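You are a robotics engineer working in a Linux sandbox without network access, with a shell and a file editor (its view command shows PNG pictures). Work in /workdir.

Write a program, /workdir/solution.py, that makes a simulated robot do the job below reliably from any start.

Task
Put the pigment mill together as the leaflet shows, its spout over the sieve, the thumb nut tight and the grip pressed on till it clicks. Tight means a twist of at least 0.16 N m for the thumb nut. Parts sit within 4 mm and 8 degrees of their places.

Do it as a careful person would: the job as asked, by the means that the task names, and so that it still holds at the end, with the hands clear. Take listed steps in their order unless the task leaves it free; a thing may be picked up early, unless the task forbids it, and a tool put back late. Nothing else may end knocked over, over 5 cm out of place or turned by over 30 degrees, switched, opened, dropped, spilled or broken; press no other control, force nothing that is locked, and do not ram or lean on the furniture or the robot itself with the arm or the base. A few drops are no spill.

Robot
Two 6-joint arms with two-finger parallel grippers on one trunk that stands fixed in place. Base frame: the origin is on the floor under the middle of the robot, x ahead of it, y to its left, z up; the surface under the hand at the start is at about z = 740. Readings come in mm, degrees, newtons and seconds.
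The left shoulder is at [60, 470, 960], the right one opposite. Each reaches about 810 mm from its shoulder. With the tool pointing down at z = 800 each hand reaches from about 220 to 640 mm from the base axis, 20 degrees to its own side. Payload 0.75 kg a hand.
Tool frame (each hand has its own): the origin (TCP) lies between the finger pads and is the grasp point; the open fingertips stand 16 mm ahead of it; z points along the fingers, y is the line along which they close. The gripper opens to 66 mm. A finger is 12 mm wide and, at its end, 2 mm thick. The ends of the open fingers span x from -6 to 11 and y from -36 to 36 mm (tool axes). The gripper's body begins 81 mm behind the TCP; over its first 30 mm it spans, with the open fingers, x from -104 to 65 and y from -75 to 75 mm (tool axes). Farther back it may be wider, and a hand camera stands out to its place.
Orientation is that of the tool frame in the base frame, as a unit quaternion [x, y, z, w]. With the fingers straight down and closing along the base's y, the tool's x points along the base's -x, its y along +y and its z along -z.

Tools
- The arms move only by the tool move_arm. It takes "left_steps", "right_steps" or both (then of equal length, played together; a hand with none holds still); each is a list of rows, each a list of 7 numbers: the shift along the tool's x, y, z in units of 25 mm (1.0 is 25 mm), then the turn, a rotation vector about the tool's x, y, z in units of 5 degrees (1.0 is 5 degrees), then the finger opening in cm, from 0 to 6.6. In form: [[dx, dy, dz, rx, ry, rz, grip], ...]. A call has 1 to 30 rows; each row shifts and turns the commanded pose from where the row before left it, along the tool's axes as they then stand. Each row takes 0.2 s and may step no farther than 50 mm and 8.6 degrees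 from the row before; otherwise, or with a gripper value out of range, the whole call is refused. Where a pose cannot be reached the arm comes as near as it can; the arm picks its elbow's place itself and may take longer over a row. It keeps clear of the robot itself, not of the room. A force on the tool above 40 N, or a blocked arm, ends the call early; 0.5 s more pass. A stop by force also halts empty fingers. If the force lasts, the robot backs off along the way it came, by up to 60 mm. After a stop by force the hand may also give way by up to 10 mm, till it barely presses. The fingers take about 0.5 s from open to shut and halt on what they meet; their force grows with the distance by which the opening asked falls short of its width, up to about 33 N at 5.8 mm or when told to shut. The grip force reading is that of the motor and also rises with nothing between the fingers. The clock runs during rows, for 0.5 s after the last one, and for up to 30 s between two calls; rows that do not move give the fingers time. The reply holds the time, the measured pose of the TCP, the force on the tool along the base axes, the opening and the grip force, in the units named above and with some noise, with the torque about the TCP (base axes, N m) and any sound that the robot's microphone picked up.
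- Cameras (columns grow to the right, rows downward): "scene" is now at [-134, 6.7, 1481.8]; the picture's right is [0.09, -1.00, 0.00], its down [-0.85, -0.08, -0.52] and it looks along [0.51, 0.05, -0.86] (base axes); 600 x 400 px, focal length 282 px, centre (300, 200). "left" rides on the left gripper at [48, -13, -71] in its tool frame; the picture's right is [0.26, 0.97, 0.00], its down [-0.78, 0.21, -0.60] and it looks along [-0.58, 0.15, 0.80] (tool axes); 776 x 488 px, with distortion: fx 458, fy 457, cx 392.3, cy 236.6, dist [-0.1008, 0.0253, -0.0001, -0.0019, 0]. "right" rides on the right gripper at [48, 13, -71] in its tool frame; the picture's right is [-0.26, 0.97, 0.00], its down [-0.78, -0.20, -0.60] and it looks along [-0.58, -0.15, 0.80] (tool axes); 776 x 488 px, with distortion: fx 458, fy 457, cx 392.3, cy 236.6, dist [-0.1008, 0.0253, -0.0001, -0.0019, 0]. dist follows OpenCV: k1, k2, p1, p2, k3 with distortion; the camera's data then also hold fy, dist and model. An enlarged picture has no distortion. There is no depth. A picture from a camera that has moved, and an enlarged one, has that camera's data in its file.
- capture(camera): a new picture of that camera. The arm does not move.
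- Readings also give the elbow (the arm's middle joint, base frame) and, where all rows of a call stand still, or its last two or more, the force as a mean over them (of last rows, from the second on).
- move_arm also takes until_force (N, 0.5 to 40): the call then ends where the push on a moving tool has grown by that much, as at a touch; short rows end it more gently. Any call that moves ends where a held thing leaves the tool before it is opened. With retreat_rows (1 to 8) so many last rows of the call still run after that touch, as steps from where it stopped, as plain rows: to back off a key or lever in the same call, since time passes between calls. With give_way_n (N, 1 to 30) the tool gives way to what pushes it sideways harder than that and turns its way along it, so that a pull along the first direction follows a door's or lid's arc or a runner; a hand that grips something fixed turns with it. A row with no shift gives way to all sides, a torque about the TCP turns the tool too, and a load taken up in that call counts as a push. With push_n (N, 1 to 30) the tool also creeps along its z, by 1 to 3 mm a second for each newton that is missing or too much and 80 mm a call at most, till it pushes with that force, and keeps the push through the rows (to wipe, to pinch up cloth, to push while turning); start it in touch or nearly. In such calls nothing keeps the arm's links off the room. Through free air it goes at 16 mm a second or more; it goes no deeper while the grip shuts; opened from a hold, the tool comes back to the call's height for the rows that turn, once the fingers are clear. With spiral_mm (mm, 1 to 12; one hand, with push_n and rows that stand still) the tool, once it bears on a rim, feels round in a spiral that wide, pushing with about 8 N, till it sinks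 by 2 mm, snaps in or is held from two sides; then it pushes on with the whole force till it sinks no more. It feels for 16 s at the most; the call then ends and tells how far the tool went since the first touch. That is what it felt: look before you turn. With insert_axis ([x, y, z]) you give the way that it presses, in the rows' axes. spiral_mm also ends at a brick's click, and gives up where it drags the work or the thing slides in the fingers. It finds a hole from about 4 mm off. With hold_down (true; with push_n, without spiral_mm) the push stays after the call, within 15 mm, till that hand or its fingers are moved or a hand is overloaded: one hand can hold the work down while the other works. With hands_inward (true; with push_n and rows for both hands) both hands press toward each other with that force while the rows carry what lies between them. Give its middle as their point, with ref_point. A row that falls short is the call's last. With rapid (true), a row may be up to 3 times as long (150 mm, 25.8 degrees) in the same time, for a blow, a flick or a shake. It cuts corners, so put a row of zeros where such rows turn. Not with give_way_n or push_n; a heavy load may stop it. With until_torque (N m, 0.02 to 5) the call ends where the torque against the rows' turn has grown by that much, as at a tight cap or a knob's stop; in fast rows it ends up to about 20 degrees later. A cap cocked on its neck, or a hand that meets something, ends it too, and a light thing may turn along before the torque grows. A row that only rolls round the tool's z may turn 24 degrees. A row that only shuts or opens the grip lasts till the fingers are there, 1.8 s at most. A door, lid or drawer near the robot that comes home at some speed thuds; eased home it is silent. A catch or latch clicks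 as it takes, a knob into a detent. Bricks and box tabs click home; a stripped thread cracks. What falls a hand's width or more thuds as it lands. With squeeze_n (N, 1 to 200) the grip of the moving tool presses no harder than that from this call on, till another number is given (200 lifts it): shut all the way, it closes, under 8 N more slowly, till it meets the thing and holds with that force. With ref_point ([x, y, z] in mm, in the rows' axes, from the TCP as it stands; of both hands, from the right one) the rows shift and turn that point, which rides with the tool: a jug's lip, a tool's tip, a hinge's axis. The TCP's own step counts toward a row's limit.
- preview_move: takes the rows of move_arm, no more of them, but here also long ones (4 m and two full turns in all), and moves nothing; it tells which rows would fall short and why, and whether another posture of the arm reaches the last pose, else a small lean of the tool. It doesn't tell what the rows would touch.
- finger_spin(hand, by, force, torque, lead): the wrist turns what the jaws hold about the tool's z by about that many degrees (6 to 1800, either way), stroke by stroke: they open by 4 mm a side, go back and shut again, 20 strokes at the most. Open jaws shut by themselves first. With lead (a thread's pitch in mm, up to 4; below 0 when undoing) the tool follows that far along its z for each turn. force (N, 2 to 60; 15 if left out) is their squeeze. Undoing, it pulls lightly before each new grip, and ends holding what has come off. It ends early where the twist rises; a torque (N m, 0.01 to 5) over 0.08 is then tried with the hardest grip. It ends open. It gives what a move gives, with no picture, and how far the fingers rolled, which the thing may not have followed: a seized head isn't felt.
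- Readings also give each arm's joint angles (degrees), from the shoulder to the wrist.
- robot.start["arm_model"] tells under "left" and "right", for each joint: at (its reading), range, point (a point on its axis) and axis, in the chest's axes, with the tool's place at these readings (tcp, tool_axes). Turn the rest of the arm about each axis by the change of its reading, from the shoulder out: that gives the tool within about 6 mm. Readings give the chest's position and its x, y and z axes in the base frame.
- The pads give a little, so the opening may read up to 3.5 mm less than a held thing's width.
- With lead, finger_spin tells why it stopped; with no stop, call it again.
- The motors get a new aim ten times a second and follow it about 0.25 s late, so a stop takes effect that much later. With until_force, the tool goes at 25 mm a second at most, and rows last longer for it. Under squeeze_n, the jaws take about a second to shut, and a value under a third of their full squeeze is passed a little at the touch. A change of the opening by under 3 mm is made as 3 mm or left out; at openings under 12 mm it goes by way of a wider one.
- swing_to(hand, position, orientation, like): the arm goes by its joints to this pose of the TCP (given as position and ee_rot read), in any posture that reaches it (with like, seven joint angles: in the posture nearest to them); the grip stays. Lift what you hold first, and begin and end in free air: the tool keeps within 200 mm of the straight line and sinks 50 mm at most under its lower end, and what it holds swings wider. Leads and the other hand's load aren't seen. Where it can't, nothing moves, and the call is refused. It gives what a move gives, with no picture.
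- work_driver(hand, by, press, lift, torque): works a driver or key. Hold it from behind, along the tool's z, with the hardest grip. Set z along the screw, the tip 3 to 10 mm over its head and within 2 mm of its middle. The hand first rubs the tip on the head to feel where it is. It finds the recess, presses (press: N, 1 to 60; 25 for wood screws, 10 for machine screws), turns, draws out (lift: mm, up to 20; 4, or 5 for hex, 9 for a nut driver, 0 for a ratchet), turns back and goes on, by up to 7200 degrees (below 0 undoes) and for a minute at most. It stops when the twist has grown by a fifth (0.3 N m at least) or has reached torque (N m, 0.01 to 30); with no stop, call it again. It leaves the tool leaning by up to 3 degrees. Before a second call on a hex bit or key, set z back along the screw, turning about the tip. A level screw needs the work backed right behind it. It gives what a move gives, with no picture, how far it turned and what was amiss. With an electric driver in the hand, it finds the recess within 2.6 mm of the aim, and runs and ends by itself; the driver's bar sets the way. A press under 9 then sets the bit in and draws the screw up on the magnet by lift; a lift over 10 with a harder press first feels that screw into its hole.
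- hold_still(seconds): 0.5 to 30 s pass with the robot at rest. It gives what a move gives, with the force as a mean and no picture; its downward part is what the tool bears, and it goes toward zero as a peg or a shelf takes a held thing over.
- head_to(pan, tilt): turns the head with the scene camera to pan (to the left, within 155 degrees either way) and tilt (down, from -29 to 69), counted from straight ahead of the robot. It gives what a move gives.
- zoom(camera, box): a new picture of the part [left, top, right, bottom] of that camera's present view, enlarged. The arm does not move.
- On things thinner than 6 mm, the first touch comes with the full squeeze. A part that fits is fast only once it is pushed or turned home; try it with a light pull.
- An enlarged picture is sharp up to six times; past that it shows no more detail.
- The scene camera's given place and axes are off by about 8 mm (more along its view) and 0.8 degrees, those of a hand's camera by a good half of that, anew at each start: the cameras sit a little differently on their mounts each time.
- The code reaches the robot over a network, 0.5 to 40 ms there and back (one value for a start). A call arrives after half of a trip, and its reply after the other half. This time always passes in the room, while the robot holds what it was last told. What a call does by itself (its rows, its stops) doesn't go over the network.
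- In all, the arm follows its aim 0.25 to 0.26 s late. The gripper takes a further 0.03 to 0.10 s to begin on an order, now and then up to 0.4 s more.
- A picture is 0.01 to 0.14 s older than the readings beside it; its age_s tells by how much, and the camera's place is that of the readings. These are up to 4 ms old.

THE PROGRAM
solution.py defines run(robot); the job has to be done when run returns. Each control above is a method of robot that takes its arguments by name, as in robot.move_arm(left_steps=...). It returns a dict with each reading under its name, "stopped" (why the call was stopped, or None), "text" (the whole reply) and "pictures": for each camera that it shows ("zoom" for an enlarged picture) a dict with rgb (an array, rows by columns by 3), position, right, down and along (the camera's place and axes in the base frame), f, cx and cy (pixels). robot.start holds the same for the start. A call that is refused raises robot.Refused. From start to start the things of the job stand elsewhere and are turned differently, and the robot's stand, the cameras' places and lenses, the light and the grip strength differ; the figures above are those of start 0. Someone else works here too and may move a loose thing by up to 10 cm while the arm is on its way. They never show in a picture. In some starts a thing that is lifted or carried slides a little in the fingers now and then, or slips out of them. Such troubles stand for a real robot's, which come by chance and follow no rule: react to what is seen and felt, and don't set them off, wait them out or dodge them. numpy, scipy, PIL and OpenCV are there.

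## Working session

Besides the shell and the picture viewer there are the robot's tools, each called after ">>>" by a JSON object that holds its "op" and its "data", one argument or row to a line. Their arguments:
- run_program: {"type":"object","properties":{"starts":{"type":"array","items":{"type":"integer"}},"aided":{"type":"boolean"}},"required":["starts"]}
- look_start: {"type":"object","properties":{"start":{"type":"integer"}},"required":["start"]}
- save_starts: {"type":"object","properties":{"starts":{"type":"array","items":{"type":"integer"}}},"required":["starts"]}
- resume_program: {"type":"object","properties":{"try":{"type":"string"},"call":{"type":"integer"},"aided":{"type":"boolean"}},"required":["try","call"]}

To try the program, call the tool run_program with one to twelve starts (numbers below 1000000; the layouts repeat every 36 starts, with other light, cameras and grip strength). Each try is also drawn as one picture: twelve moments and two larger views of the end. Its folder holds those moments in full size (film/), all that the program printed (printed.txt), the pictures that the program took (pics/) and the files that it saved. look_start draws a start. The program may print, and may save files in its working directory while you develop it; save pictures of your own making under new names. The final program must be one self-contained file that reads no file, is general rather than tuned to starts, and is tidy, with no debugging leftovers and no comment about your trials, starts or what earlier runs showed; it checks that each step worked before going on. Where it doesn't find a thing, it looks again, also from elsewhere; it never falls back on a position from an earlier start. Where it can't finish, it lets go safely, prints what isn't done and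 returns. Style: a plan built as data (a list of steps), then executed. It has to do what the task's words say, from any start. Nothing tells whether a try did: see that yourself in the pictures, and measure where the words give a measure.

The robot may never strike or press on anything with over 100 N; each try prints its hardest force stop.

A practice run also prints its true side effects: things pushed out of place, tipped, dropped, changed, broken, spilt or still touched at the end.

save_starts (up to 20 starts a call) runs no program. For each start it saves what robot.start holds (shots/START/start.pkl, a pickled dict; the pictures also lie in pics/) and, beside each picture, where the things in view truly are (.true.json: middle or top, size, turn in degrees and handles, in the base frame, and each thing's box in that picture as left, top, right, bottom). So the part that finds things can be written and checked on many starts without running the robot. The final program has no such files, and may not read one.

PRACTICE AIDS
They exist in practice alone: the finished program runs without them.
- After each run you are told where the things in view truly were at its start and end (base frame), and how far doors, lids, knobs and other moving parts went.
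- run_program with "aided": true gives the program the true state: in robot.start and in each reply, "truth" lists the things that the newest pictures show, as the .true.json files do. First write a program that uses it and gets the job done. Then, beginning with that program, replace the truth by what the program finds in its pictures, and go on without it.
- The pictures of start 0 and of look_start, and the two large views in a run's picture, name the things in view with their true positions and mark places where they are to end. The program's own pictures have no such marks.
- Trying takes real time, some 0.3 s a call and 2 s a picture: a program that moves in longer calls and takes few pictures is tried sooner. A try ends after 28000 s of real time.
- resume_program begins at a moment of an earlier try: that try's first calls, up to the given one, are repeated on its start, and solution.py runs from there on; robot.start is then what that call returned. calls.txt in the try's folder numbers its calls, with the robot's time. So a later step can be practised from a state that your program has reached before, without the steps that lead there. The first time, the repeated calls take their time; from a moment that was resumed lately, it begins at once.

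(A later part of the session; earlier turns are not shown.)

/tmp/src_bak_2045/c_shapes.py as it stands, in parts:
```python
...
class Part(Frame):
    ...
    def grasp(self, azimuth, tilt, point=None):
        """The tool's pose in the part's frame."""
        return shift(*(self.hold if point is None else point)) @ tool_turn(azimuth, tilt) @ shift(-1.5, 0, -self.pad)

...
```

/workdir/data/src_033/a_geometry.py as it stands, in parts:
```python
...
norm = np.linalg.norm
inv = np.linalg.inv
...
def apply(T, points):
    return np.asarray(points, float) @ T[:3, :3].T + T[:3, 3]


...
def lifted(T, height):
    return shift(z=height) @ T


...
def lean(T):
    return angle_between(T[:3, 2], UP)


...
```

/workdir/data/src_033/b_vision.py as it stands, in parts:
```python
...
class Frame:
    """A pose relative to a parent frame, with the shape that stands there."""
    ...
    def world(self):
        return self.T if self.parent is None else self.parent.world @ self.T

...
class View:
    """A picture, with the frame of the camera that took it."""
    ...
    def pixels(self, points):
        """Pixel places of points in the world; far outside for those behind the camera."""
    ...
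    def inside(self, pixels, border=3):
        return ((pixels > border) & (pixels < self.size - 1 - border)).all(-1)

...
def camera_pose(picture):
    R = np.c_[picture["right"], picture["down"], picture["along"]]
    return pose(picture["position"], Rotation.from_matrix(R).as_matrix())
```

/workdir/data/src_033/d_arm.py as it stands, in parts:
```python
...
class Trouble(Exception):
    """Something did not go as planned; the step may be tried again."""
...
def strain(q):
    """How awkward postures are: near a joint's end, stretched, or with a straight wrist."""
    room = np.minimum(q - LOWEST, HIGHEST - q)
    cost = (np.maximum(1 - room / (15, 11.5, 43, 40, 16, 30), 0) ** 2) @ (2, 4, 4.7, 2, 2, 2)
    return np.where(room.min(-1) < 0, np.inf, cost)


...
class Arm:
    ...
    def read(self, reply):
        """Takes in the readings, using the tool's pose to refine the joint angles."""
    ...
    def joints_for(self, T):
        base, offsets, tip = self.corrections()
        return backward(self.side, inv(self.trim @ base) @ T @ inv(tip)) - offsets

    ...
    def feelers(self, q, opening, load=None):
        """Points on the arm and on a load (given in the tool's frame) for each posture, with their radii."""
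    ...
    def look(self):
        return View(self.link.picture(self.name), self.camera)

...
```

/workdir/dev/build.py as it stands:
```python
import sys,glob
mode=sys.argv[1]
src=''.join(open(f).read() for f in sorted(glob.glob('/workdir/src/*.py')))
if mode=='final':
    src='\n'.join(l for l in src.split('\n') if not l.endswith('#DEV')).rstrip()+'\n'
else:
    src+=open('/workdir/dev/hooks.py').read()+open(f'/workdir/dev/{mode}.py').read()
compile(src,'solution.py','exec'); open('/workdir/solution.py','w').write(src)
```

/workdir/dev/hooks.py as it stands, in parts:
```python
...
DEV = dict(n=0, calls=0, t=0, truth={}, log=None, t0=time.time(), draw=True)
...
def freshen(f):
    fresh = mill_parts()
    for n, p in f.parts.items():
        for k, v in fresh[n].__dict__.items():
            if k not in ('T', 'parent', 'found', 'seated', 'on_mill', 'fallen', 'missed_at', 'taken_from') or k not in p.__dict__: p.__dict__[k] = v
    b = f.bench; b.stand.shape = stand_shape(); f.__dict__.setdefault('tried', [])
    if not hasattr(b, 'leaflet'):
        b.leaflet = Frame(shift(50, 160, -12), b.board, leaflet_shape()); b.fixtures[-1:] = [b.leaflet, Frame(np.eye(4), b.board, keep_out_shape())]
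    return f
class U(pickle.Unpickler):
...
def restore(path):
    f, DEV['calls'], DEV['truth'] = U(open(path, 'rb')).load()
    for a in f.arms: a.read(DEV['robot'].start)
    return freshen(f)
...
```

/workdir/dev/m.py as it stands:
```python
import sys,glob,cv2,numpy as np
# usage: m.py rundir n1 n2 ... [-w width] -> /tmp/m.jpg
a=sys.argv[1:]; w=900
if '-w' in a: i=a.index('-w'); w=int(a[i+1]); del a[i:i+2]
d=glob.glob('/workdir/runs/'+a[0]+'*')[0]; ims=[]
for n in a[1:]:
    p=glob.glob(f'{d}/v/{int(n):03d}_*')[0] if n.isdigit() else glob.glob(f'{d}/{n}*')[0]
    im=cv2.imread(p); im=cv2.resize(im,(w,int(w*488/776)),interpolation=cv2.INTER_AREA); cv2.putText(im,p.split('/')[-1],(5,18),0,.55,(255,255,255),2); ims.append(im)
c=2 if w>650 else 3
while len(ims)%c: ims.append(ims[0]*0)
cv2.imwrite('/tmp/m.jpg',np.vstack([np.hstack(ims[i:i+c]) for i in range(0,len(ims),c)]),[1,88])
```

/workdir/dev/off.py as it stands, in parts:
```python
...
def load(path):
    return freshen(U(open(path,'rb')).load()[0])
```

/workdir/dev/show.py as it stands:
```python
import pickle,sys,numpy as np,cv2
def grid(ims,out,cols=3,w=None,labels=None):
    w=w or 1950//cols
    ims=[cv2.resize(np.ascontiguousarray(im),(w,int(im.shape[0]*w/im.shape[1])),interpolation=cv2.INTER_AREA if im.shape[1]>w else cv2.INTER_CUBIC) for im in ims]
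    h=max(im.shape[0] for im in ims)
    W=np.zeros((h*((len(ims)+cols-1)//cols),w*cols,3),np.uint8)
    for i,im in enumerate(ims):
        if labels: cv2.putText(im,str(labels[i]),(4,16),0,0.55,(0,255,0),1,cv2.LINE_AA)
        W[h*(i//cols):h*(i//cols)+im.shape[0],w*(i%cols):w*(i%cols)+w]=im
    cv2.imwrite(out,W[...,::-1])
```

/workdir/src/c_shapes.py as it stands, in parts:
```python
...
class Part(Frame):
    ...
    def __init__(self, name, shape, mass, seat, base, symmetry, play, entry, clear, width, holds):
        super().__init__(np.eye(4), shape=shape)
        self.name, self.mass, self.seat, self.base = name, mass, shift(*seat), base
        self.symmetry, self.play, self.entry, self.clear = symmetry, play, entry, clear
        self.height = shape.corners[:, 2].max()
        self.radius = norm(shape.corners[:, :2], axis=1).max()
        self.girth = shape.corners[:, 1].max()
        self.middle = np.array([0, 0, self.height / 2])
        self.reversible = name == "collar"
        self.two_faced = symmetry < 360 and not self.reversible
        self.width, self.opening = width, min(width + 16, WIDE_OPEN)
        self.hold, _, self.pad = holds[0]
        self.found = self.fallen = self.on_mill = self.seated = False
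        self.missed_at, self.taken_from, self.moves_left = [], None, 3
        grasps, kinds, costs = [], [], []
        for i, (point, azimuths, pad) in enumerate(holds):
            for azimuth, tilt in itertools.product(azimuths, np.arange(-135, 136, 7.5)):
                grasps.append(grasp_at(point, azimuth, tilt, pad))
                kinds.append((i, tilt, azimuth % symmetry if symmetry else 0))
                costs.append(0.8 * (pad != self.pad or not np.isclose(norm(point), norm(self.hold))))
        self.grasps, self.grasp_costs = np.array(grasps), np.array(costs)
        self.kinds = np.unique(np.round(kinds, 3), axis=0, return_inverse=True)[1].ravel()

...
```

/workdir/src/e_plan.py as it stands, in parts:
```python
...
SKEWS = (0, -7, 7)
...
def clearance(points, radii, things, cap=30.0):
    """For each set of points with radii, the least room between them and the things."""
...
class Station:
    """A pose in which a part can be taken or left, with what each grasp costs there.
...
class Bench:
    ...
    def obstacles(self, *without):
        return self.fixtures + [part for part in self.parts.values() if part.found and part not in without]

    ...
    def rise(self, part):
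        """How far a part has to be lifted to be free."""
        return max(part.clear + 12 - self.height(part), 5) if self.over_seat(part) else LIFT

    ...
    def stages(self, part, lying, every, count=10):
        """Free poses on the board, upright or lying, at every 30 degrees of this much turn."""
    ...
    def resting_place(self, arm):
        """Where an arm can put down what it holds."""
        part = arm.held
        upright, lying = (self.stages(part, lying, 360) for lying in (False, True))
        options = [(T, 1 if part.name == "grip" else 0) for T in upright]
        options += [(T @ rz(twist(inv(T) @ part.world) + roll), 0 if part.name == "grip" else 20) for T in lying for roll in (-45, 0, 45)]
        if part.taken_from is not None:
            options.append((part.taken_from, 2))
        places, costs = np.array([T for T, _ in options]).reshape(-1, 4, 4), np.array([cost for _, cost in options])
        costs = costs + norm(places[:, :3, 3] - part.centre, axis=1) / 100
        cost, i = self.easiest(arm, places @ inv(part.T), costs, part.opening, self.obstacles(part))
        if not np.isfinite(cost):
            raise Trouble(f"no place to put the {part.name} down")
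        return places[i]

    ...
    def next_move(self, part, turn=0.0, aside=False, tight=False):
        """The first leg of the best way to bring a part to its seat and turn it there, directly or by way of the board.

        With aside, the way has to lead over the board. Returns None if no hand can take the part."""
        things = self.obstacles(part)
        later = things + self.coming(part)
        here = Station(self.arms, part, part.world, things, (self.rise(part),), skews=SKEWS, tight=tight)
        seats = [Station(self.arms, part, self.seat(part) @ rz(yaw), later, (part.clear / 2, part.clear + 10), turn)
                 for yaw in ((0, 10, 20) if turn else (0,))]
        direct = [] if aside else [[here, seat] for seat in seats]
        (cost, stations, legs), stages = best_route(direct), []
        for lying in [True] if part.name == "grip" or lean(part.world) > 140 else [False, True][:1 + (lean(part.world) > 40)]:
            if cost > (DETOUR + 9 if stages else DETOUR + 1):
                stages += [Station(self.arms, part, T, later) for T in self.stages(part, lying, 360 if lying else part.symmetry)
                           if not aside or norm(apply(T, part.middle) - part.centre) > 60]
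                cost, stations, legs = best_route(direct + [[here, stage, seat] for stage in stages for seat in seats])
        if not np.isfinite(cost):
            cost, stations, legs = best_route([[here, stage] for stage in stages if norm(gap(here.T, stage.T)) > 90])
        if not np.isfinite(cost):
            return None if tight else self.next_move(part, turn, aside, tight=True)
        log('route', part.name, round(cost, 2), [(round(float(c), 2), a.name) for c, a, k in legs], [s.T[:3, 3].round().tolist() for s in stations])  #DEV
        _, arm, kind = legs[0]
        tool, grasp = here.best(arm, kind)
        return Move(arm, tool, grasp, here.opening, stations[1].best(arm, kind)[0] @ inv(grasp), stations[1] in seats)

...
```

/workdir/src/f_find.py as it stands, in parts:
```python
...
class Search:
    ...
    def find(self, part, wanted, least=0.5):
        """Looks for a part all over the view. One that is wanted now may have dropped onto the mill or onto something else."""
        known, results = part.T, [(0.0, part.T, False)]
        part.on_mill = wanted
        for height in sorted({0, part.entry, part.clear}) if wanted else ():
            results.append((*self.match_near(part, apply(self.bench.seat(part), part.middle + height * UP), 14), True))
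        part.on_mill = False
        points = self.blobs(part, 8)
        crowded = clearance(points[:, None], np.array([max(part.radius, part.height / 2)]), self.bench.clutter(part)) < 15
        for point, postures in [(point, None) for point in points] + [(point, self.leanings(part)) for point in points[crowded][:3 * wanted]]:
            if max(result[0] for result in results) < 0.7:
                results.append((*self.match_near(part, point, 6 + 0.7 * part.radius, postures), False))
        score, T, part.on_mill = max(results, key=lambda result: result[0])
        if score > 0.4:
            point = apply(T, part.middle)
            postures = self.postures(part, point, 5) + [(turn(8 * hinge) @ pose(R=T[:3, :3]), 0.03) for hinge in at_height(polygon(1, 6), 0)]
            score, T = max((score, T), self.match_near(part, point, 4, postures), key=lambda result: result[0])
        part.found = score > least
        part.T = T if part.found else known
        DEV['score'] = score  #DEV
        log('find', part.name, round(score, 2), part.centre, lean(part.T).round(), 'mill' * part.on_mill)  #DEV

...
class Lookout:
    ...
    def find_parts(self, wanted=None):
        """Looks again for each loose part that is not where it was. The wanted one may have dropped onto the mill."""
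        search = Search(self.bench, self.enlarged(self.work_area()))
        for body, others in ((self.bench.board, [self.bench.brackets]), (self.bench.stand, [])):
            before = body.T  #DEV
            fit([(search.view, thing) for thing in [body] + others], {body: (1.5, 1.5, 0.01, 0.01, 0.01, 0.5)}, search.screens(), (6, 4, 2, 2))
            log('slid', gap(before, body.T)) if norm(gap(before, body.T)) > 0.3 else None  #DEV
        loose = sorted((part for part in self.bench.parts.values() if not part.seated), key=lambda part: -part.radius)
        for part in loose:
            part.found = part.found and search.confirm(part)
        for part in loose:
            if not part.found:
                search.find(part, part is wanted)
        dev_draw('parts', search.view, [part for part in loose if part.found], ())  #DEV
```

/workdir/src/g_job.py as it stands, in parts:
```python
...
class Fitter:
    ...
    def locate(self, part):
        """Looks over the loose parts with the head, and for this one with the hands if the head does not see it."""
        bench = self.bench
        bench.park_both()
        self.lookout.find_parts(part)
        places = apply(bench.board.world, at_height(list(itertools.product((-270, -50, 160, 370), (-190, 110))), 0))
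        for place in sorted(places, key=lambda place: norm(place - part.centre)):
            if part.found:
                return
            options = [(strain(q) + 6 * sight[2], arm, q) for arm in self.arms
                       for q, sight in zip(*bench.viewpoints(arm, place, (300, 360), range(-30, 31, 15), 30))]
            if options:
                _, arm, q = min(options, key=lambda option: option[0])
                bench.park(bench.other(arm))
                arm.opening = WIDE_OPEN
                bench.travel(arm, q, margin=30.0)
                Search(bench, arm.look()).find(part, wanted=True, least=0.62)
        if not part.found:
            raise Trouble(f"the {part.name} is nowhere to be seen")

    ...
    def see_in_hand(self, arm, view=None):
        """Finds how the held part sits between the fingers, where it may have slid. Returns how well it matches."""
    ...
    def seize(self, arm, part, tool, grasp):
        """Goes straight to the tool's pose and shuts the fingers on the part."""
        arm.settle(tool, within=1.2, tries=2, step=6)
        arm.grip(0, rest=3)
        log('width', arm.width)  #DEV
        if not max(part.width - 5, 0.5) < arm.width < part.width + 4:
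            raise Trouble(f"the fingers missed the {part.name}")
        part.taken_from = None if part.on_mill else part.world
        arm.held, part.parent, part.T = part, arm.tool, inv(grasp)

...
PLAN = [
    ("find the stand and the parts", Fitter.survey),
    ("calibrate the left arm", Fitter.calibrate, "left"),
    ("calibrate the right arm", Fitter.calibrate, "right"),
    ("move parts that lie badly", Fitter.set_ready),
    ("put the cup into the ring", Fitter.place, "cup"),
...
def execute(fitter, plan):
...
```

```bash
cd /workdir && cat dev/off.py dev/lib.py | head -60; ls runs/036_start201/c | tail -3; ls runs/036_start201/v | tail -3
```

```text
import glob,sys
exec(''.join(open(f).read() for f in sorted(glob.glob('/workdir/src/*.py')))+open('/workdir/dev/hooks.py').read())
DEV['log']=sys.stdout
class Fake:
    start=None
DEV['robot']=Fake()
def load(path):
    return freshen(U(open(path,'rb')).load()[0])
import glob,pickle,sys,os,time
import numpy as np
np.set_printoptions(precision=2,suppress=True,linewidth=170)
for _f in sorted(glob.glob('/workdir/src/*.py')):
    exec(compile(open(_f).read(),_f,'exec'),globals())
sys.path.insert(0,'/workdir/dev')
from show import grid
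def draw(view,bodies,things=(),scale=2,im=None,col=(0,255,0),crop=None):
    if im is None: im=cv2.resize(np.ascontiguousarray(view.rgb),None,fx=scale,fy=scale,interpolation=cv2.INTER_CUBIC)
    allp=[]
    for b in bodies:
        _,px,n,w=outline(view,b,things,spacing=4,most=1500)
        allp.append(px)
        for p in px: cv2.circle(im,tuple(np.round(((p+.5)*scale-.5)*8).astype(int).tolist()),6,col,-1,cv2.LINE_AA,3)
    if crop is not None and len(np.vstack(allp)):
        P=np.vstack(allp); c=(P.min(0)+P.max(0))/2; h=(P.max(0)-P.min(0)).max()/2+crop
        im=cv2.getRectSubPix(im,(int(2*h*scale),int(2*h*scale)),tuple((c*scale).tolist()))
    return im
from scipy.spatial import cKDTree
def bundle(items,P,free,reaches=(6,4,3,2,2),sig=2.0,most=500,spacing=4,verbose=True):
    """items: (view, body, others); bodies have .make(P)->Shape"""
    loose=[]
    for v,b,o in items:
        for f in v.frame.chain()+b.chain():
            if f.spread is not None and f not in loose: loose.append(f)
    n=6*len(loose); m=len(free); P0=dict(P)
    stiff=np.r_[np.concatenate([f.spread for f in loose]+[[]]),np.full(m,sig)]**-2.
    for reach in reaches:
        cache={}
        def shp(mk,k=None):
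            if (mk,k) not in cache: cache[mk,k]=mk(P if k is None else {**P,k:P[k]+0.1})
            return cache[mk,k]
        for v,b,o in items:
            for x in [b,*o]:
                if hasattr(x,'make'): x.shape=shp(x.make)
        terms=[]
        for v,b,o in items:
            own,px,nm,w=outline(v,b,o,spacing,most)
            if len(own)<4: terms.append(None); continue
            pts=apply(b.world,own)
            slope=np.stack([((v.pixels(pts+0.01*d)-px)*nm).sum(1) for d in np.eye(3)],1)*100
            idx=[];cols=[]
            for i,f in enumerate(loose):
                sg=(f in b.chain())-(f in v.frame.chain())
                if sg:
                    ax=np.eye(3) if f.parent is None else f.parent.world[:3,:3]
                    cols.append(sg*np.c_[slope@ax,np.radians(np.cross(pts-f.world[:3,3],slope))@ax]); idx+=range(6*i,6*i+6)
            if hasattr(b,'make'):
                eye=apply(inv(b.world),v.frame.world[:3,3])
                E0,T0,_=b.shape.edges(eye); t0=T0[cKDTree(E0).query(own)[1]]
                for j,k in enumerate(free):
                    E,T,_=shp(b.make,k).edges(eye)
0290_cup.pkl
0295_cup.pkl
0306_cup.pkl
094_hand_cup.jpg
095_hand_cup.jpg
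096_hand_cup.jpg
```

```bash
cd /workdir && cat > /tmp/rp.py <<'E'
exec(open('dev/off.py').read())
f=load('runs/036_start201/c/0306_cup.pkl'); b=f.bench; arm=[a for a in f.arms if a.held][0]; p=arm.held
f.see_in_hand(arm, U(open('runs/036_start201/c/0306_cup.pkl','rb')).load()[3][0]) if False else None
print('in hand', p.T[:3,3], 'tool in part', inv(p.T)[:3,3], inv(p.T)[:3,2], inv(p.T)[:3,1], 'lean', lean(p.world))
up=b.stages(p,False,360); print(len(up))
tools=up@inv(p.T); q=arm.joints_for(tools); st=strain(q); print('finite',np.isfinite(st).sum())
ok=np.isfinite(st)
print(np.sort(clearance(*arm.feelers(q[ok],p.opening),b.obstacles(p),cap=5.0))[::-1][:10])
E
python3 /tmp/rp.py; python3 dev/m.py 036_start201 v/096_hand_cup.jpg -w 900
```

```text
in hand [-12.93  -8.7   14.28] tool in part [ 1.72  0.76 21.06] [ 0.27  0.64 -0.72] [ 0.94 -0.02  0.34] lean 1.4307364010189925
120
finite 66
[-4.2 -4.2 -4.2 -4.2 -4.2 -4.2 -4.2 -4.2 -4.2 -4.2]
```

View /tmp/m.jpg

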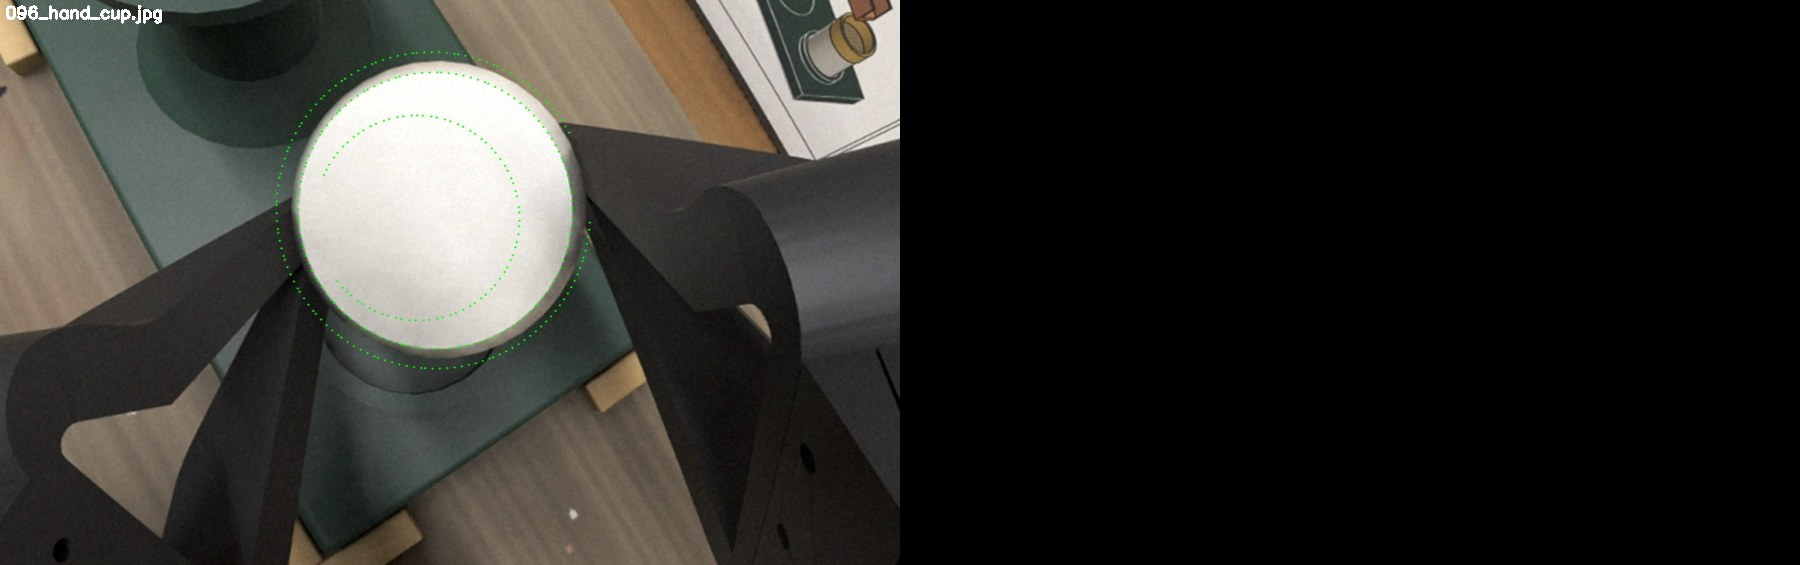

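```bash
cd /workdir && python3 - <<'E'
import sys; sys.path.insert(0,'dev'); from ed import Ed
with Ed('src/e_plan.py') as e:
    e.rep('''        """Where an arm can put down what it holds."""''','''        """Where an arm can put down what it holds; a little above the ground if the fingers would touch that first."""''')
    e.rep('''            options.append((part.taken_from, 2))
''','''            options.append((part.taken_from, 2))
        options = [(lifted(T, rise), cost + 5 * rise) for T, cost in options for rise in (0, 6, 14)]
''')
    e.rep('''here = Station(self.arms, part, part.world, things, (self.rise(part),), skews=SKEWS, tight=tight)''',
          '''rises = (1.5, self.rise(part)) if part.on_mill else (self.rise(part),)
        here = Station(self.arms, part, part.world, things, rises, skews=SKEWS, tight=tight)''')
E
cat > /tmp/rp.py <<'E'
exec(open('dev/off.py').read())
f=load('runs/036_start201/c/0306_cup.pkl'); b=f.bench; arm=[a for a in f.arms if a.held][0]; p=arm.held
t=time.time(); T=b.resting_place(arm); print(T[:3,3], lean(T), time.time()-t)
f=load('runs/036_start205/ck_trouble230.pkl'); b=f.bench; p=f.parts['cup']; print(p.on_mill, lean(p.world), p.centre)
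m=b.next_move(p); print(m and (m.arm.name, m.grasp[:3,3], m.tool[:3,2], m.opening))
q=m.arm.joints_for(m.tool); print([clearance(*m.arm.feelers(q,w),[b.stand],cap=9.) for w in (66,59,50.5)])
E
python3 /tmp/rp.py
```

```text
[ 361.05 -122.07  777.18] 90.0 0.16129803657531738
True 178.55452639067687 [479.63 -91.41 781.43]
[0 0s 9] route cup 8.06 [(2.85, 'right'), (1.2, 'right')] [[480.0, -91.0, 798.0], [438.0, -183.0, 777.0], [481.0, -91.0, 764.0]]
('right', array([-8.55,  2.29,  7.1 ]), array([ 0.75,  0.2 , -0.63]), 66.0)
[array([9.]), array([9.]), array([9.])]
```

```bash
cd /workdir && ls runs/036_start205/film | head -20; sed -n '274,279p' runs/036_start205/calls.txt | cut -c1-260; python3 dev/m.py 036_start205 v/065_spot_cup.jpg v/066_spot_cup.jpg -w 800
```

```text
00_0s.png
01_31s.png
02_55s.png
03_81s.png
04_112s.png
05_149s.png
06_197s.png
07_246s.png
08_313s.png
09_402s.png
10_480s.png
11_596s.png
274 399.9 s capture
275 402.4 s move_arm
276 403.5 s move_arm
277 404.9 s move_arm
278 405.6 s swing_to
279 406.3 s swing_to
```

View /tmp/m.jpg

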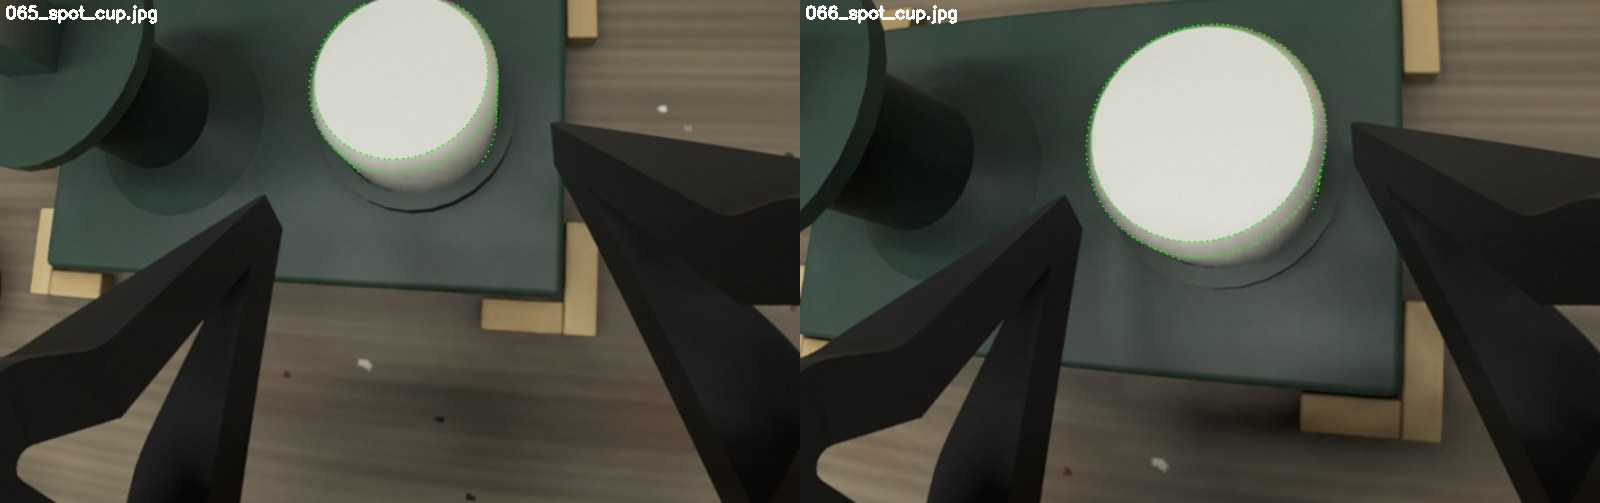

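```bash
cd /workdir && python3 dev/build.py flip2
```

```text
(no output)
```

>>> {"op": "run_program", "data": {
  "starts": [201,205,209,217],
  "aided": true
}}

```text
start 201: the program ran to its end; ended at 1751 s after 949 calls; force stops 0; side effects: none; picture: runs/037_start201/film.png
truly, at the start (base frame, mm): china cup middle [339.0, -226.0, 769.0], turned -166.0 degrees; brass sieve middle [329.0, 60.0, 762.0], turned 107.0 degrees; copper pan middle [610.0, 415.0, 761.0], turned -15.0 degrees; grey bed stone middle [374.0, 390.0, 768.0], turned -90.0 degrees; red runner stone middle [400.0, 285.0, 769.0], turned -18.0 degrees; crank arm middle [539.0, -203.0, 780.0], turned -90.0 degrees; brass collar middle [374.0, 190.0, 759.0], turned -1.0 degrees; thumb nut middle [446.0, -88.0, 760.0], turned 14.0 degrees; wooden grip middle [481.0, -333.0, 765.0], turned 144.0 degrees; mill stand middle [474.0, 50.0, 835.0], turned -90.0 degrees; mill work board middle [444.0, 55.0, 751.0], turned -90.0 degrees
truly, at the end (base frame, mm): china cup middle [475.0, 3.0, 781.0], turned 26.0 degrees; brass sieve middle [476.0, 3.0, 801.0], turned 77.0 degrees; copper pan middle [475.0, 77.0, 833.0], turned -89.0 degrees; grey bed stone middle [474.0, 90.0, 843.0], turned -90.0 degrees; red runner stone middle [474.0, 91.0, 876.0], turned 90.0 degrees; crank arm middle [473.0, 108.0, 901.0], turned -90.0 degrees; brass collar middle [475.0, 91.0, 902.0], turned 62.0 degrees; thumb nut middle [435.0, -115.0, 767.0], turned -178.0 degrees; wooden grip middle [352.0, -19.0, 765.0], turned 80.0 degrees
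The mill is put together.
Could not put the cup into the ring: the cup is upside down.
Could not screw the thumb nut tight: the thumb nut is nowhere to be seen.
Could not screw the thumb nut tight: the thumb nut is nowhere to be seen.
Could not screw the thumb nut tight: the thumb nut is nowhere to be seen.
Could not screw the thumb nut tight: the thumb nut is nowhere to be seen.
Could not screw the thumb nut tight: the thumb nut is nowhere to be seen.
Could not screw the thumb nut tight: the thumb nut is nowhere to be seen.
Could not screw the thumb nut tight: the thumb nut is nowhere to be seen.
Could not screw the thumb nut tight: the thumb nut is nowhere to be seen.
Could not screw the thumb nut tight: the thumb nut is nowhere to be seen.
Not done: screw the thumb nut tight; press the grip on till it clicks; take the hands away.

start 205: the program ran to its end; ended at 1554 s after 903 calls; force stops 0; side effects: none; picture: runs/037_start205/film.png
truly, at the start (base frame, mm): china cup middle [283.0, -427.0, 765.0], turned -120.0 degrees; brass sieve middle [295.0, -313.0, 762.0], turned -146.0 degrees; copper pan middle [558.0, 307.0, 763.0], turned 117.0 degrees; grey bed stone middle [551.0, 132.0, 768.0], turned 102.0 degrees; red runner stone middle [405.0, 109.0, 769.0], turned 141.0 degrees; crank arm middle [539.0, -303.0, 780.0], turned -90.0 degrees; brass collar middle [448.0, 180.0, 759.0], turned 6.0 degrees; thumb nut middle [378.0, -417.0, 760.0], turned 134.0 degrees; wooden grip middle [421.0, -284.0, 765.0], turned 52.0 degrees; mill stand middle [474.0, -50.0, 835.0], turned -90.0 degrees; mill work board middle [444.0, -45.0, 751.0], turned -90.0 degrees; blue work t-shirt middle [482.0, 503.0, 784.0], its own corners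 (two of the hem, then the upper outer ends) [[576.0, 511.0, 744.0], [471.0, 484.0, 742.0], [563.0, 631.0, 752.0], [551.0, 443.0, 741.0]], the middle of its top edge [372.0, 534.0, 744.0], 12% lying open
truly, at the end (base frame, mm): china cup middle [475.0, -97.0, 781.0], turned -88.0 degrees; brass sieve middle [475.0, -97.0, 801.0], turned 109.0 degrees; copper pan middle [475.0, -23.0, 833.0], turned -89.0 degrees; grey bed stone middle [474.0, -10.0, 843.0], turned 91.0 degrees; red runner stone middle [475.0, -10.0, 876.0], turned 92.0 degrees; crank arm middle [475.0, 5.0, 901.0], turned -89.0 degrees; brass collar middle [475.0, -11.0, 902.0], turned -83.0 degrees; thumb nut middle [326.0, 86.0, 767.0], turned 180.0 degrees; wooden grip middle [426.0, -287.0, 765.0], turned -28.0 degrees; blue work t-shirt middle [482.0, 503.0, 784.0], its own corners (two of the hem, then the upper outer ends) [[576.0, 511.0, 744.0], [471.0, 484.0, 742.0], [563.0, 631.0, 752.0], [551.0, 443.0, 741.0]], the middle of its top edge [372.0, 534.0, 744.0], 12% lying open
The mill is put together.
Could not put the cup into the ring: the cup is upside down.
Could not screw the thumb nut tight: the thumb nut is nowhere to be seen.
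Could not screw the thumb nut tight: the thumb nut is nowhere to be seen.
Could not screw the thumb nut tight: the thumb nut is nowhere to be seen.
Could not screw the thumb nut tight: the thumb nut is nowhere to be seen.
Could not screw the thumb nut tight: the thumb nut is nowhere to be seen.
Could not screw the thumb nut tight: the thumb nut is nowhere to be seen.
Could not screw the thumb nut tight: the thumb nut is nowhere to be seen.
Could not screw the thumb nut tight: the thumb nut is nowhere to be seen.
Could not screw the thumb nut tight: it is not clear how the thumb nut lies.
Not done: screw the thumb nut tight; press the grip on till it clicks; take the hands away.

start 209: the program ran to its end; ended at 1305 s after 823 calls; force stops 0; side effects: none; picture: runs/037_start209/film.png
truly, at the start (base frame, mm): china cup middle [285.0, -284.0, 766.0], turned -140.0 degrees; brass sieve middle [465.0, -189.0, 762.0], turned 107.0 degrees; copper pan middle [605.0, 313.0, 761.0], turned 50.0 degrees; grey bed stone middle [372.0, 312.0, 768.0], turned -111.0 degrees; red runner stone middle [345.0, 395.0, 769.0], turned -89.0 degrees; crank arm middle [539.0, -253.0, 780.0], turned -90.0 degrees; brass collar middle [568.0, 144.0, 759.0], turned 12.0 degrees; thumb nut middle [280.0, -61.0, 751.0], turned -140.0 degrees; wooden grip middle [391.0, -93.0, 765.0], turned -7.0 degrees; mill stand middle [474.0, 0.0, 835.0], turned -90.0 degrees; mill work board middle [444.0, 5.0, 751.0], turned -90.0 degrees; blue work t-shirt middle [482.0, 553.0, 784.0], its own corners (two of the hem, then the upper outer ends) [[576.0, 561.0, 744.0], [471.0, 534.0, 742.0], [563.0, 681.0, 752.0], [551.0, 493.0, 741.0]], the middle of its top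 edge [372.0, 584.0, 744.0], 12% lying open
truly, at the end (base frame, mm): china cup middle [475.0, -49.0, 781.0], turned -22.0 degrees; brass sieve middle [475.0, -50.0, 801.0], turned 152.0 degrees; copper pan middle [474.0, 26.0, 833.0], turned -90.0 degrees; grey bed stone middle [475.0, 39.0, 843.0], turned -180.0 degrees; red runner stone middle [475.0, 39.0, 876.0], turned 0.0 degrees; crank arm middle [475.0, 55.0, 901.0], turned -89.0 degrees; brass collar middle [474.0, 39.0, 902.0], turned 12.0 degrees; thumb nut middle [474.0, 39.0, 917.0], turned -83.0 degrees; wooden grip middle [473.0, 117.0, 920.0], turned -123.0 degrees; blue work t-shirt middle [482.0, 553.0, 784.0], its own corners (two of the hem, then the upper outer ends) [[576.0, 561.0, 744.0], [471.0, 534.0, 742.0], [563.0, 681.0, 752.0], [551.0, 493.0, 741.0]], the middle of its top edge [372.0, 584.0, 744.0], 12% lying open
The mill is put together.
Could not put the cup into the ring: the cup is upside down.
Could not put the cup into the ring: the cup is not where it was.
Could not screw the thumb nut tight: it is not clear how the thumb nut lies.
Could not screw the thumb nut tight: the thumb nut is not where it was.
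The mill is put together.

start 217: the program ran to its end; ended at 436 s after 310 calls; force stops 0; side effects: none; picture: runs/037_start217/film.png
truly, at the start (base frame, mm): china cup middle [513.0, -335.0, 769.0], turned 41.0 degrees; brass sieve middle [421.0, -208.0, 762.0], turned -89.0 degrees; copper pan middle [619.0, 307.0, 763.0], turned -90.0 degrees; grey bed stone middle [511.0, 328.0, 768.0], turned 132.0 degrees; red runner stone middle [463.0, 174.0, 769.0], turned 55.0 degrees; crank arm middle [639.0, -253.0, 780.0], turned -90.0 degrees; brass collar middle [712.0, 279.0, 747.0], turned 80.0 degrees; thumb nut middle [493.0, -151.0, 760.0], turned 60.0 degrees; wooden grip middle [413.0, -266.0, 765.0], turned 8.0 degrees; mill stand middle [574.0, 0.0, 835.0], turned -90.0 degrees; mill work board middle [544.0, 5.0, 751.0], turned -90.0 degrees
truly, at the end (base frame, mm): china cup middle [411.0, -256.0, 769.0], turned -132.0 degrees; brass sieve middle [422.0, -206.0, 762.0], turned -89.0 degrees; copper pan middle [619.0, 307.0, 763.0], turned -90.0 degrees; grey bed stone middle [511.0, 328.0, 768.0], turned 132.0 degrees; red runner stone middle [463.0, 174.0, 769.0], turned 55.0 degrees; crank arm middle [639.0, -253.0, 780.0], turned -90.0 degrees; brass collar middle [712.0, 279.0, 747.0], turned 80.0 degrees; thumb nut middle [432.0, 77.0, 767.0], turned 2.0 degrees; wooden grip middle [436.0, -72.0, 765.0], turned 34.0 degrees
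The mill is put together.
Could not put the cup into the ring: it is not clear how the cup lies.
Could not put the cup into the ring: the cup is not where it was.
Could not put the cup into the ring: the cup is not where it was.
Could not put the cup into the ring: the cup is not where it was.
Could not put the cup into the ring: the cup is not where it was.
Could not put the cup into the ring: the cup is not where it was.
Could not put the cup into the ring: the cup is not where it was.
Could not put the cup into the ring: the cup is not where it was.
Could not put the cup into the ring: the cup is not where it was.
Not done: put the cup into the ring; put the sieve on the cup; put the pan on the post, its spout over the sieve; put the bed stone on the post; put the runner stone on the bed stone; put the crank on the runner stone; put the collar on the crank; screw the thumb nut tight; press the grip on till it clicks; take the hands away.
```

```bash
cd /workdir; for s in 201 205 209; do echo == $s; grep -E "find thumb nut|spot thumb|way up thumb" runs/037_start$s/log.txt | awk '{$1=$2=$3=""; print}' | tail -n +12 | cut -c1-90 | awk 'NR%2==0' | head -14; done; ls runs/037_start201/pics | tail -30 | tr '\n' ' '; cat dev/fs2.py
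```

```text
== 201
   find thumb nut 0.51 [ 434.59 -118.48 768.31] 90.0
   find thumb nut 0.32 [ 434.59 -118.48 768.31] 90.0
   find thumb nut 0.34 [ 434.59 -118.48 768.31] 90.0
   find thumb nut 0.32 [ 434.59 -118.48 768.31] 90.0
   find thumb nut 0.46 [ 434.59 -118.48 768.31] 90.0
   find thumb nut 0.47 [ 434.59 -118.48 768.31] 90.0
   find thumb nut 0.4 [ 434.59 -118.48 768.31] 90.0
   find thumb nut 0.45 [ 434.59 -118.48 768.31] 90.0
   find thumb nut 0.42 [ 434.59 -118.48 768.31] 90.0
   find thumb nut 0.49 [ 434.59 -118.48 768.31] 90.0
   find thumb nut 0.3 [ 434.59 -118.48 768.31] 90.0
   find thumb nut 0.37 [ 434.59 -118.48 768.31] 90.0
   find thumb nut 0.34 [ 434.59 -118.48 768.31] 90.0
   find thumb nut 0.37 [ 434.59 -118.48 768.31] 90.0
== 205
   find thumb nut 0.37 [330.36 91.45 768.22] 90.0
   find thumb nut 0.52 [330.36 91.45 768.22] 90.0
   find thumb nut 0.26 [330.36 91.45 768.22] 90.0
   find thumb nut 0.28 [330.36 91.45 768.22] 90.0
   find thumb nut 0.39 [330.36 91.45 768.22] 90.0
   find thumb nut 0.49 [330.36 91.45 768.22] 90.0
   find thumb nut 0.32 [330.36 91.45 768.22] 90.0
   find thumb nut 0.37 [330.36 91.45 768.22] 90.0
   find thumb nut 0.41 [330.36 91.45 768.22] 90.0
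   find thumb nut 0.39 [330.36 91.45 768.22] 90.0
   find thumb nut 0.46 [330.36 91.45 768.22] 90.0
   find thumb nut 0.47 [330.36 91.45 768.22] 90.0
   find thumb nut 0.29 [330.36 91.45 768.22] 90.0
   find thumb nut 0.36 [330.36 91.45 768.22] 90.0
== 209
   way up thumb nut [ 0.3 0.6 0.99 0.2 0.51 -0.98]
   find thumb nut 0.6 [ 600.86 -238.76 756.91] 135.0
   #209 spot thumb nut 0.4 [ -0.08 -23.16 3.03 -87.43 27.95 -42.62]
   way up thumb nut [ 0.25 0.58 1. 0.04 0.34 -1. ]
   way up thumb nut [ 0.31 0.64 1. 0.04 0.34 -1. ]
972_zoom.json 972_zoom.png 973_zoom.json 973_zoom.png 974_zoom.json 974_zoom.png 975_zoom.json 975_zoom.png 976_zoom.json 976_zoom.png 977_zoom.json 977_zoom.png 978_zoom.json 978_zoom.png 979_zoom.json 979_zoom.png 980_zoom.json 980_zoom.png 982_left.json 982_left.png 987_right.json 987_right.png 990_right.json 990_right.png 992_right.json 992_right.png 996_left.json 996_left.png 999_left.json 999_left.png # spot from the true and from the flipped belief
exec(open('/workdir/dev/off.py').read())
DEV['log']=open('/dev/null','w'); DEV['draw']=False
import collections
def over(part, T): return T @ pose(part.middle) @ rx(180) @ pose(-part.middle)
R=collections.defaultdict(str); t0=time.time(); n=0
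for p in sorted(glob.glob('runs/034*/s/*.pkl')):
    if not any(a in p[-18:] for a in sys.argv[1:]): continue
    f,arm,part,view,reach,T=U(open(p,'rb')).load(); freshen(f); arm.look=lambda: view; T0=part.T; part.fallen=True; o=''
    for start in (T0,over(part,T0)):
        part.T=start; n+=1
        try: f.spot(arm,part,reach); o+='+' if angle_between(part.T[:3,2],T0[:3,2])<30 else 'X'
        except Trouble: o+='.'
    R[part.name,int(round(T[TRUE[part.name]]['tilt']/90)*90)]+=' '+o
for k,v in sorted(R.items()): print(k,v)
print((time.time()-t0)/n)
```

```bash
cd /workdir && ls runs/037_start201/ck_trouble* | tail -2; python3 - <<'E'
exec(open('dev/lib.py').read())
exec(open('dev/hooks.py').read()); DEV['log']=open('/dev/null','w')
class Fake: start=None
DEV['robot']=Fake()
ims=[]
for s in (201,205):
    fs=sorted(glob.glob(f'runs/037_start{s}/v/*parts.jpg'))
    ck=sorted(glob.glob(f'runs/037_start{s}/ck_trouble*'))[-1]
    f=freshen(U(open(ck,'rb')).load()[0]); p=f.parts['thumb nut']
    import json
    for j in sorted(glob.glob(f'runs/037_start{s}/pics/*.json'),key=lambda x:int(os.path.basename(x).split('_')[0]))[-45:]:
        d=json.load(open(j)); im=cv2.imread(j[:-5]+'.png')
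        try:
            d['rgb']=im[...,::-1]; v=View(d,Frame(camera_pose(d)))
        except Exception as e: print(e,d.keys()); break
        px=v.pixels(p.centre)
        if v.inside(px[None])[0]:
            r=int(60*v.f[0]/norm(p.centre-v.frame.world[:3,3]))
            c=cv2.resize(cv2.getRectSubPix(im,(2*r,2*r),tuple(px.tolist())),(260,260),interpolation=cv2.INTER_CUBIC); cv2.putText(c,os.path.basename(j)[:-5],(3,14),0,.5,(0,255,255),1); ims.append(c)
while len(ims)%6: ims.append(ims[0]*0)
cv2.imwrite('/tmp/m.jpg',np.vstack([np.hstack(ims[i:i+6]) for i in range(0,min(len(ims),18),6)]))
E
```

```text
runs/037_start201/ck_trouble911.pkl
runs/037_start201/ck_trouble949.pkl
```

View /tmp/m.jpg

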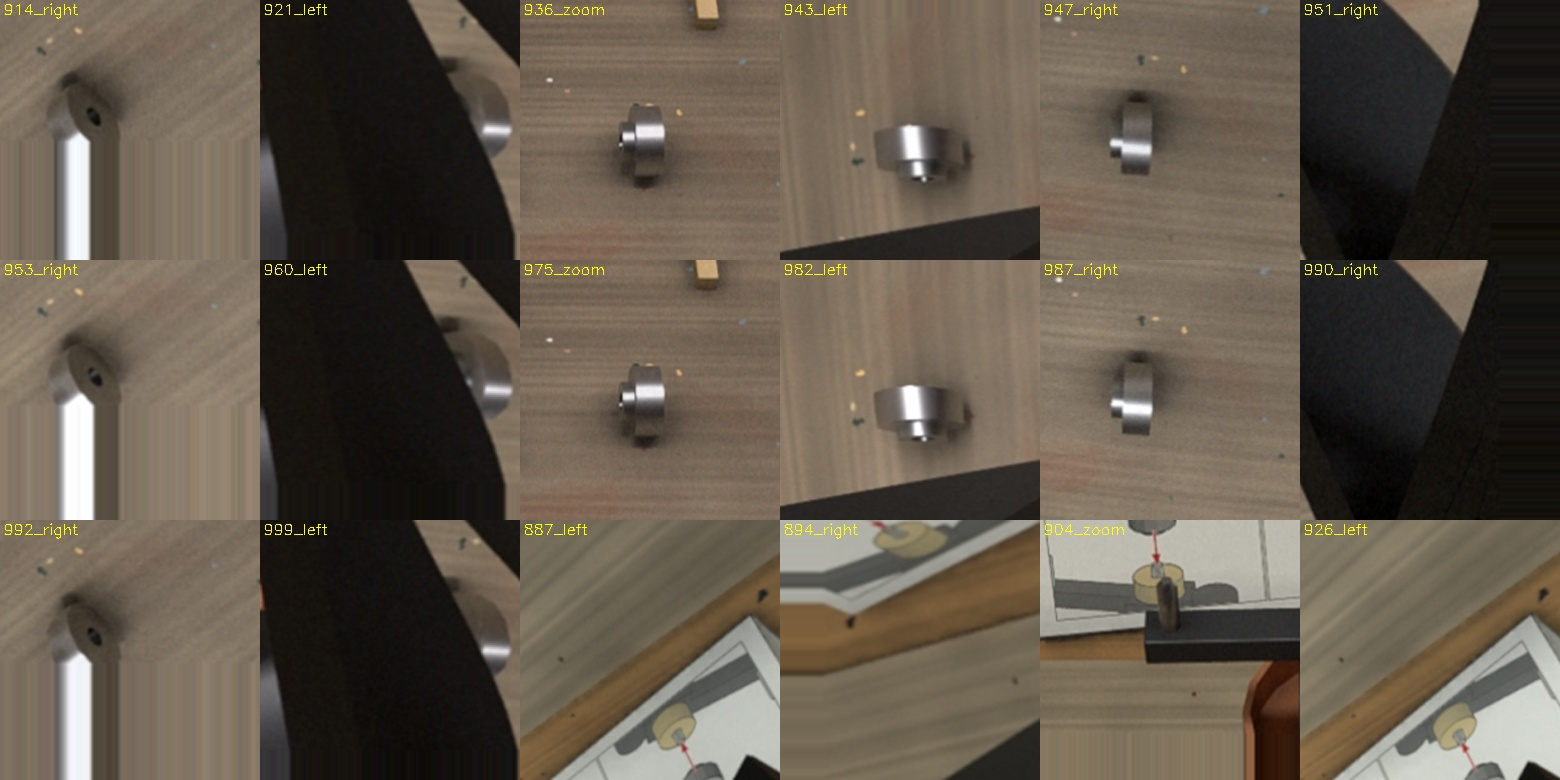

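```bash
cd /workdir && python3 - <<'E'
import sys; sys.path.insert(0,'dev'); from ed import Ed
with Ed('src/c_shapes.py') as e:
    e.rep("self.missed_at, self.taken_from, self.moves_left = [], None, 3","self.missed_at, self.taken_from, self.moves_left, self.leniency = [], None, 3, 0.0")
with Ed('src/f_find.py') as e:
    e.rep("        if score > 0.4:\n            point = apply(T, part.middle)","        if score > 0.4 - part.leniency:\n            point = apply(T, part.middle)")
    e.rep("part.found = score > least","part.found = score > least - part.leniency")
with Ed('src/g_job.py') as e:
    e.rep('''        """Looks over the loose parts with the head, and for this one with the hands if the head does not see it."""''',
          '''        """Looks over the loose parts with the head, and for this one with the hands if the head does not see it.

        After a search in vain, a fainter likeness will do for a closer look."""''')
    e.rep('''        if not part.found:
            raise Trouble(f"the {part.name} is nowhere to be seen")''','''        if not part.found:
            part.leniency = min(part.leniency + 0.07, 0.21)
            raise Trouble(f"the {part.name} is nowhere to be seen")''')
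    e.rep('''        part.taken_from = None if part.on_mill else part.world
''','''        part.taken_from, part.leniency = None if part.on_mill else part.world, 0.0
''')
with Ed('dev/hooks.py') as e:
    e.rep("'missed_at', 'taken_from')","'missed_at', 'taken_from', 'leniency')")
E
cat dev/r.py; grep -E "CHECKPOINT" runs/037_start201/log.txt | tail -12 | head -4;  grep -E "CHECKPOINT" runs/037_start205/log.txt | tail -12 | head -4; grep -E "CHECKPOINT" runs/037_start217/log.txt | head -7 | tail -3; grep -E "TURNED" -A14 runs/037_start217/log.txt | cut -c1-170
```

```text
def body(robot):
    f = restore('/workdir/runs/028_start85/ck_trouble554.pkl')
    execute(f, PLAN[11:])
[490 732s 986] CHECKPOINT 9 490
[557 829s 1112] CHECKPOINT 10 557
[603 889s 1198] CHECKPOINT 11 603
[645 996s 1308] CHECKPOINT trouble645 645
[475 701s 938] CHECKPOINT 9 475
[527 759s 1023] CHECKPOINT 10 527
[576 828s 1114] CHECKPOINT 11 576
[618 927s 1216] CHECKPOINT trouble618 618
[232 260s 333] CHECKPOINT flipped 232
[243 286s 357] CHECKPOINT trouble243 243
[268 346s 425] CHECKPOINT trouble268 268
[232 260s 333] TURNED [('cup', 0), ('thumb nut', 90)]
[232 260s 335] route cup 4.5 [(4.5, 'right')] [[522.0, -340.0, 777.0], [577.0, -49.0, 764.0]]
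[232 260s 335]  grasp right z [-0.33  0.43 -0.84] -> [ 0.22  0.84 -0.5 ] q [ 4.12 54.26 62.54 24.5  81.29 20.78] [  29.27   57.23   69.18   83.33   36.6  -110.91] skew 0.
[234 266s 340] #36 spot cup 0.83 [-36.24  18.85 -24.59 -53.92  89.88  89.5 ]
[234 266s 340]    true [375. -61.  17.] yaw 131 tilt 0 | mine [376.1  -62.49  17.61] yaw 90.0 tilt 0.3
[234 266s 340] OTHERWISE
[234 266s 342] route cup 8.26 [(2.8, 'right'), (1.46, 'right')] [[515.0, -337.0, 786.0], [436.0, -332.0, 777.0], [577.0, -49.0, 764.0]]
[234 266s 342]  grasp right z [ 0.18 -0.68 -0.71] -> [ 0.    0.71 -0.71] q [ 34.85  48.27  81.49 -45.97  71.8  131.83] [  1.45  32.82 116.05  60.74  50.14  42.1 ] skew 0.
[236 274s 348] #37 spot cup 0.57 [-0.01 -1.58  0.37 -1.01 -0.61 -0.01]
[236 274s 348]    true [375. -61.  17.] yaw 131 tilt 0 | mine [377.38 -62.68  17.98] yaw 90.0 tilt 0.9
[238 276s 351] #38 spot cup 0.52 [  -0.03   -1.83   33.29 -177.66   -0.3    -0.64]
[238 276s 351]    true [375. -61.  17.] yaw 131 tilt 0 | mine [378.97 -62.6   17.67] yaw 89.8 tilt 178.4
[238 276s 351] TROUBLE place (<<run_path>.Fitter object at 0x7f08267ba270>, 'cup') it is not clear how the cup lies 
[243 286s 357] CHECKPOINT trouble243 243
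[243 286s 360] route cup 0.99 [(0.99, 'right')] [[515.0, -339.0, 753.0], [577.0, -49.0, 764.0]]
```

```bash
cd /workdir && cat > dev/r.py <<'E'
def body(robot):
    n = int(re.findall(r'\d+', os.getcwd())[-1])
    f = restore('/workdir/runs/037_start201/ck_trouble645.pkl' if 'start201' in os.getcwd() else '/workdir/runs/037_start205/ck_trouble618.pkl')
    execute(f, PLAN[11:])
E
python3 dev/build.py r
```

```text
(no output)
```

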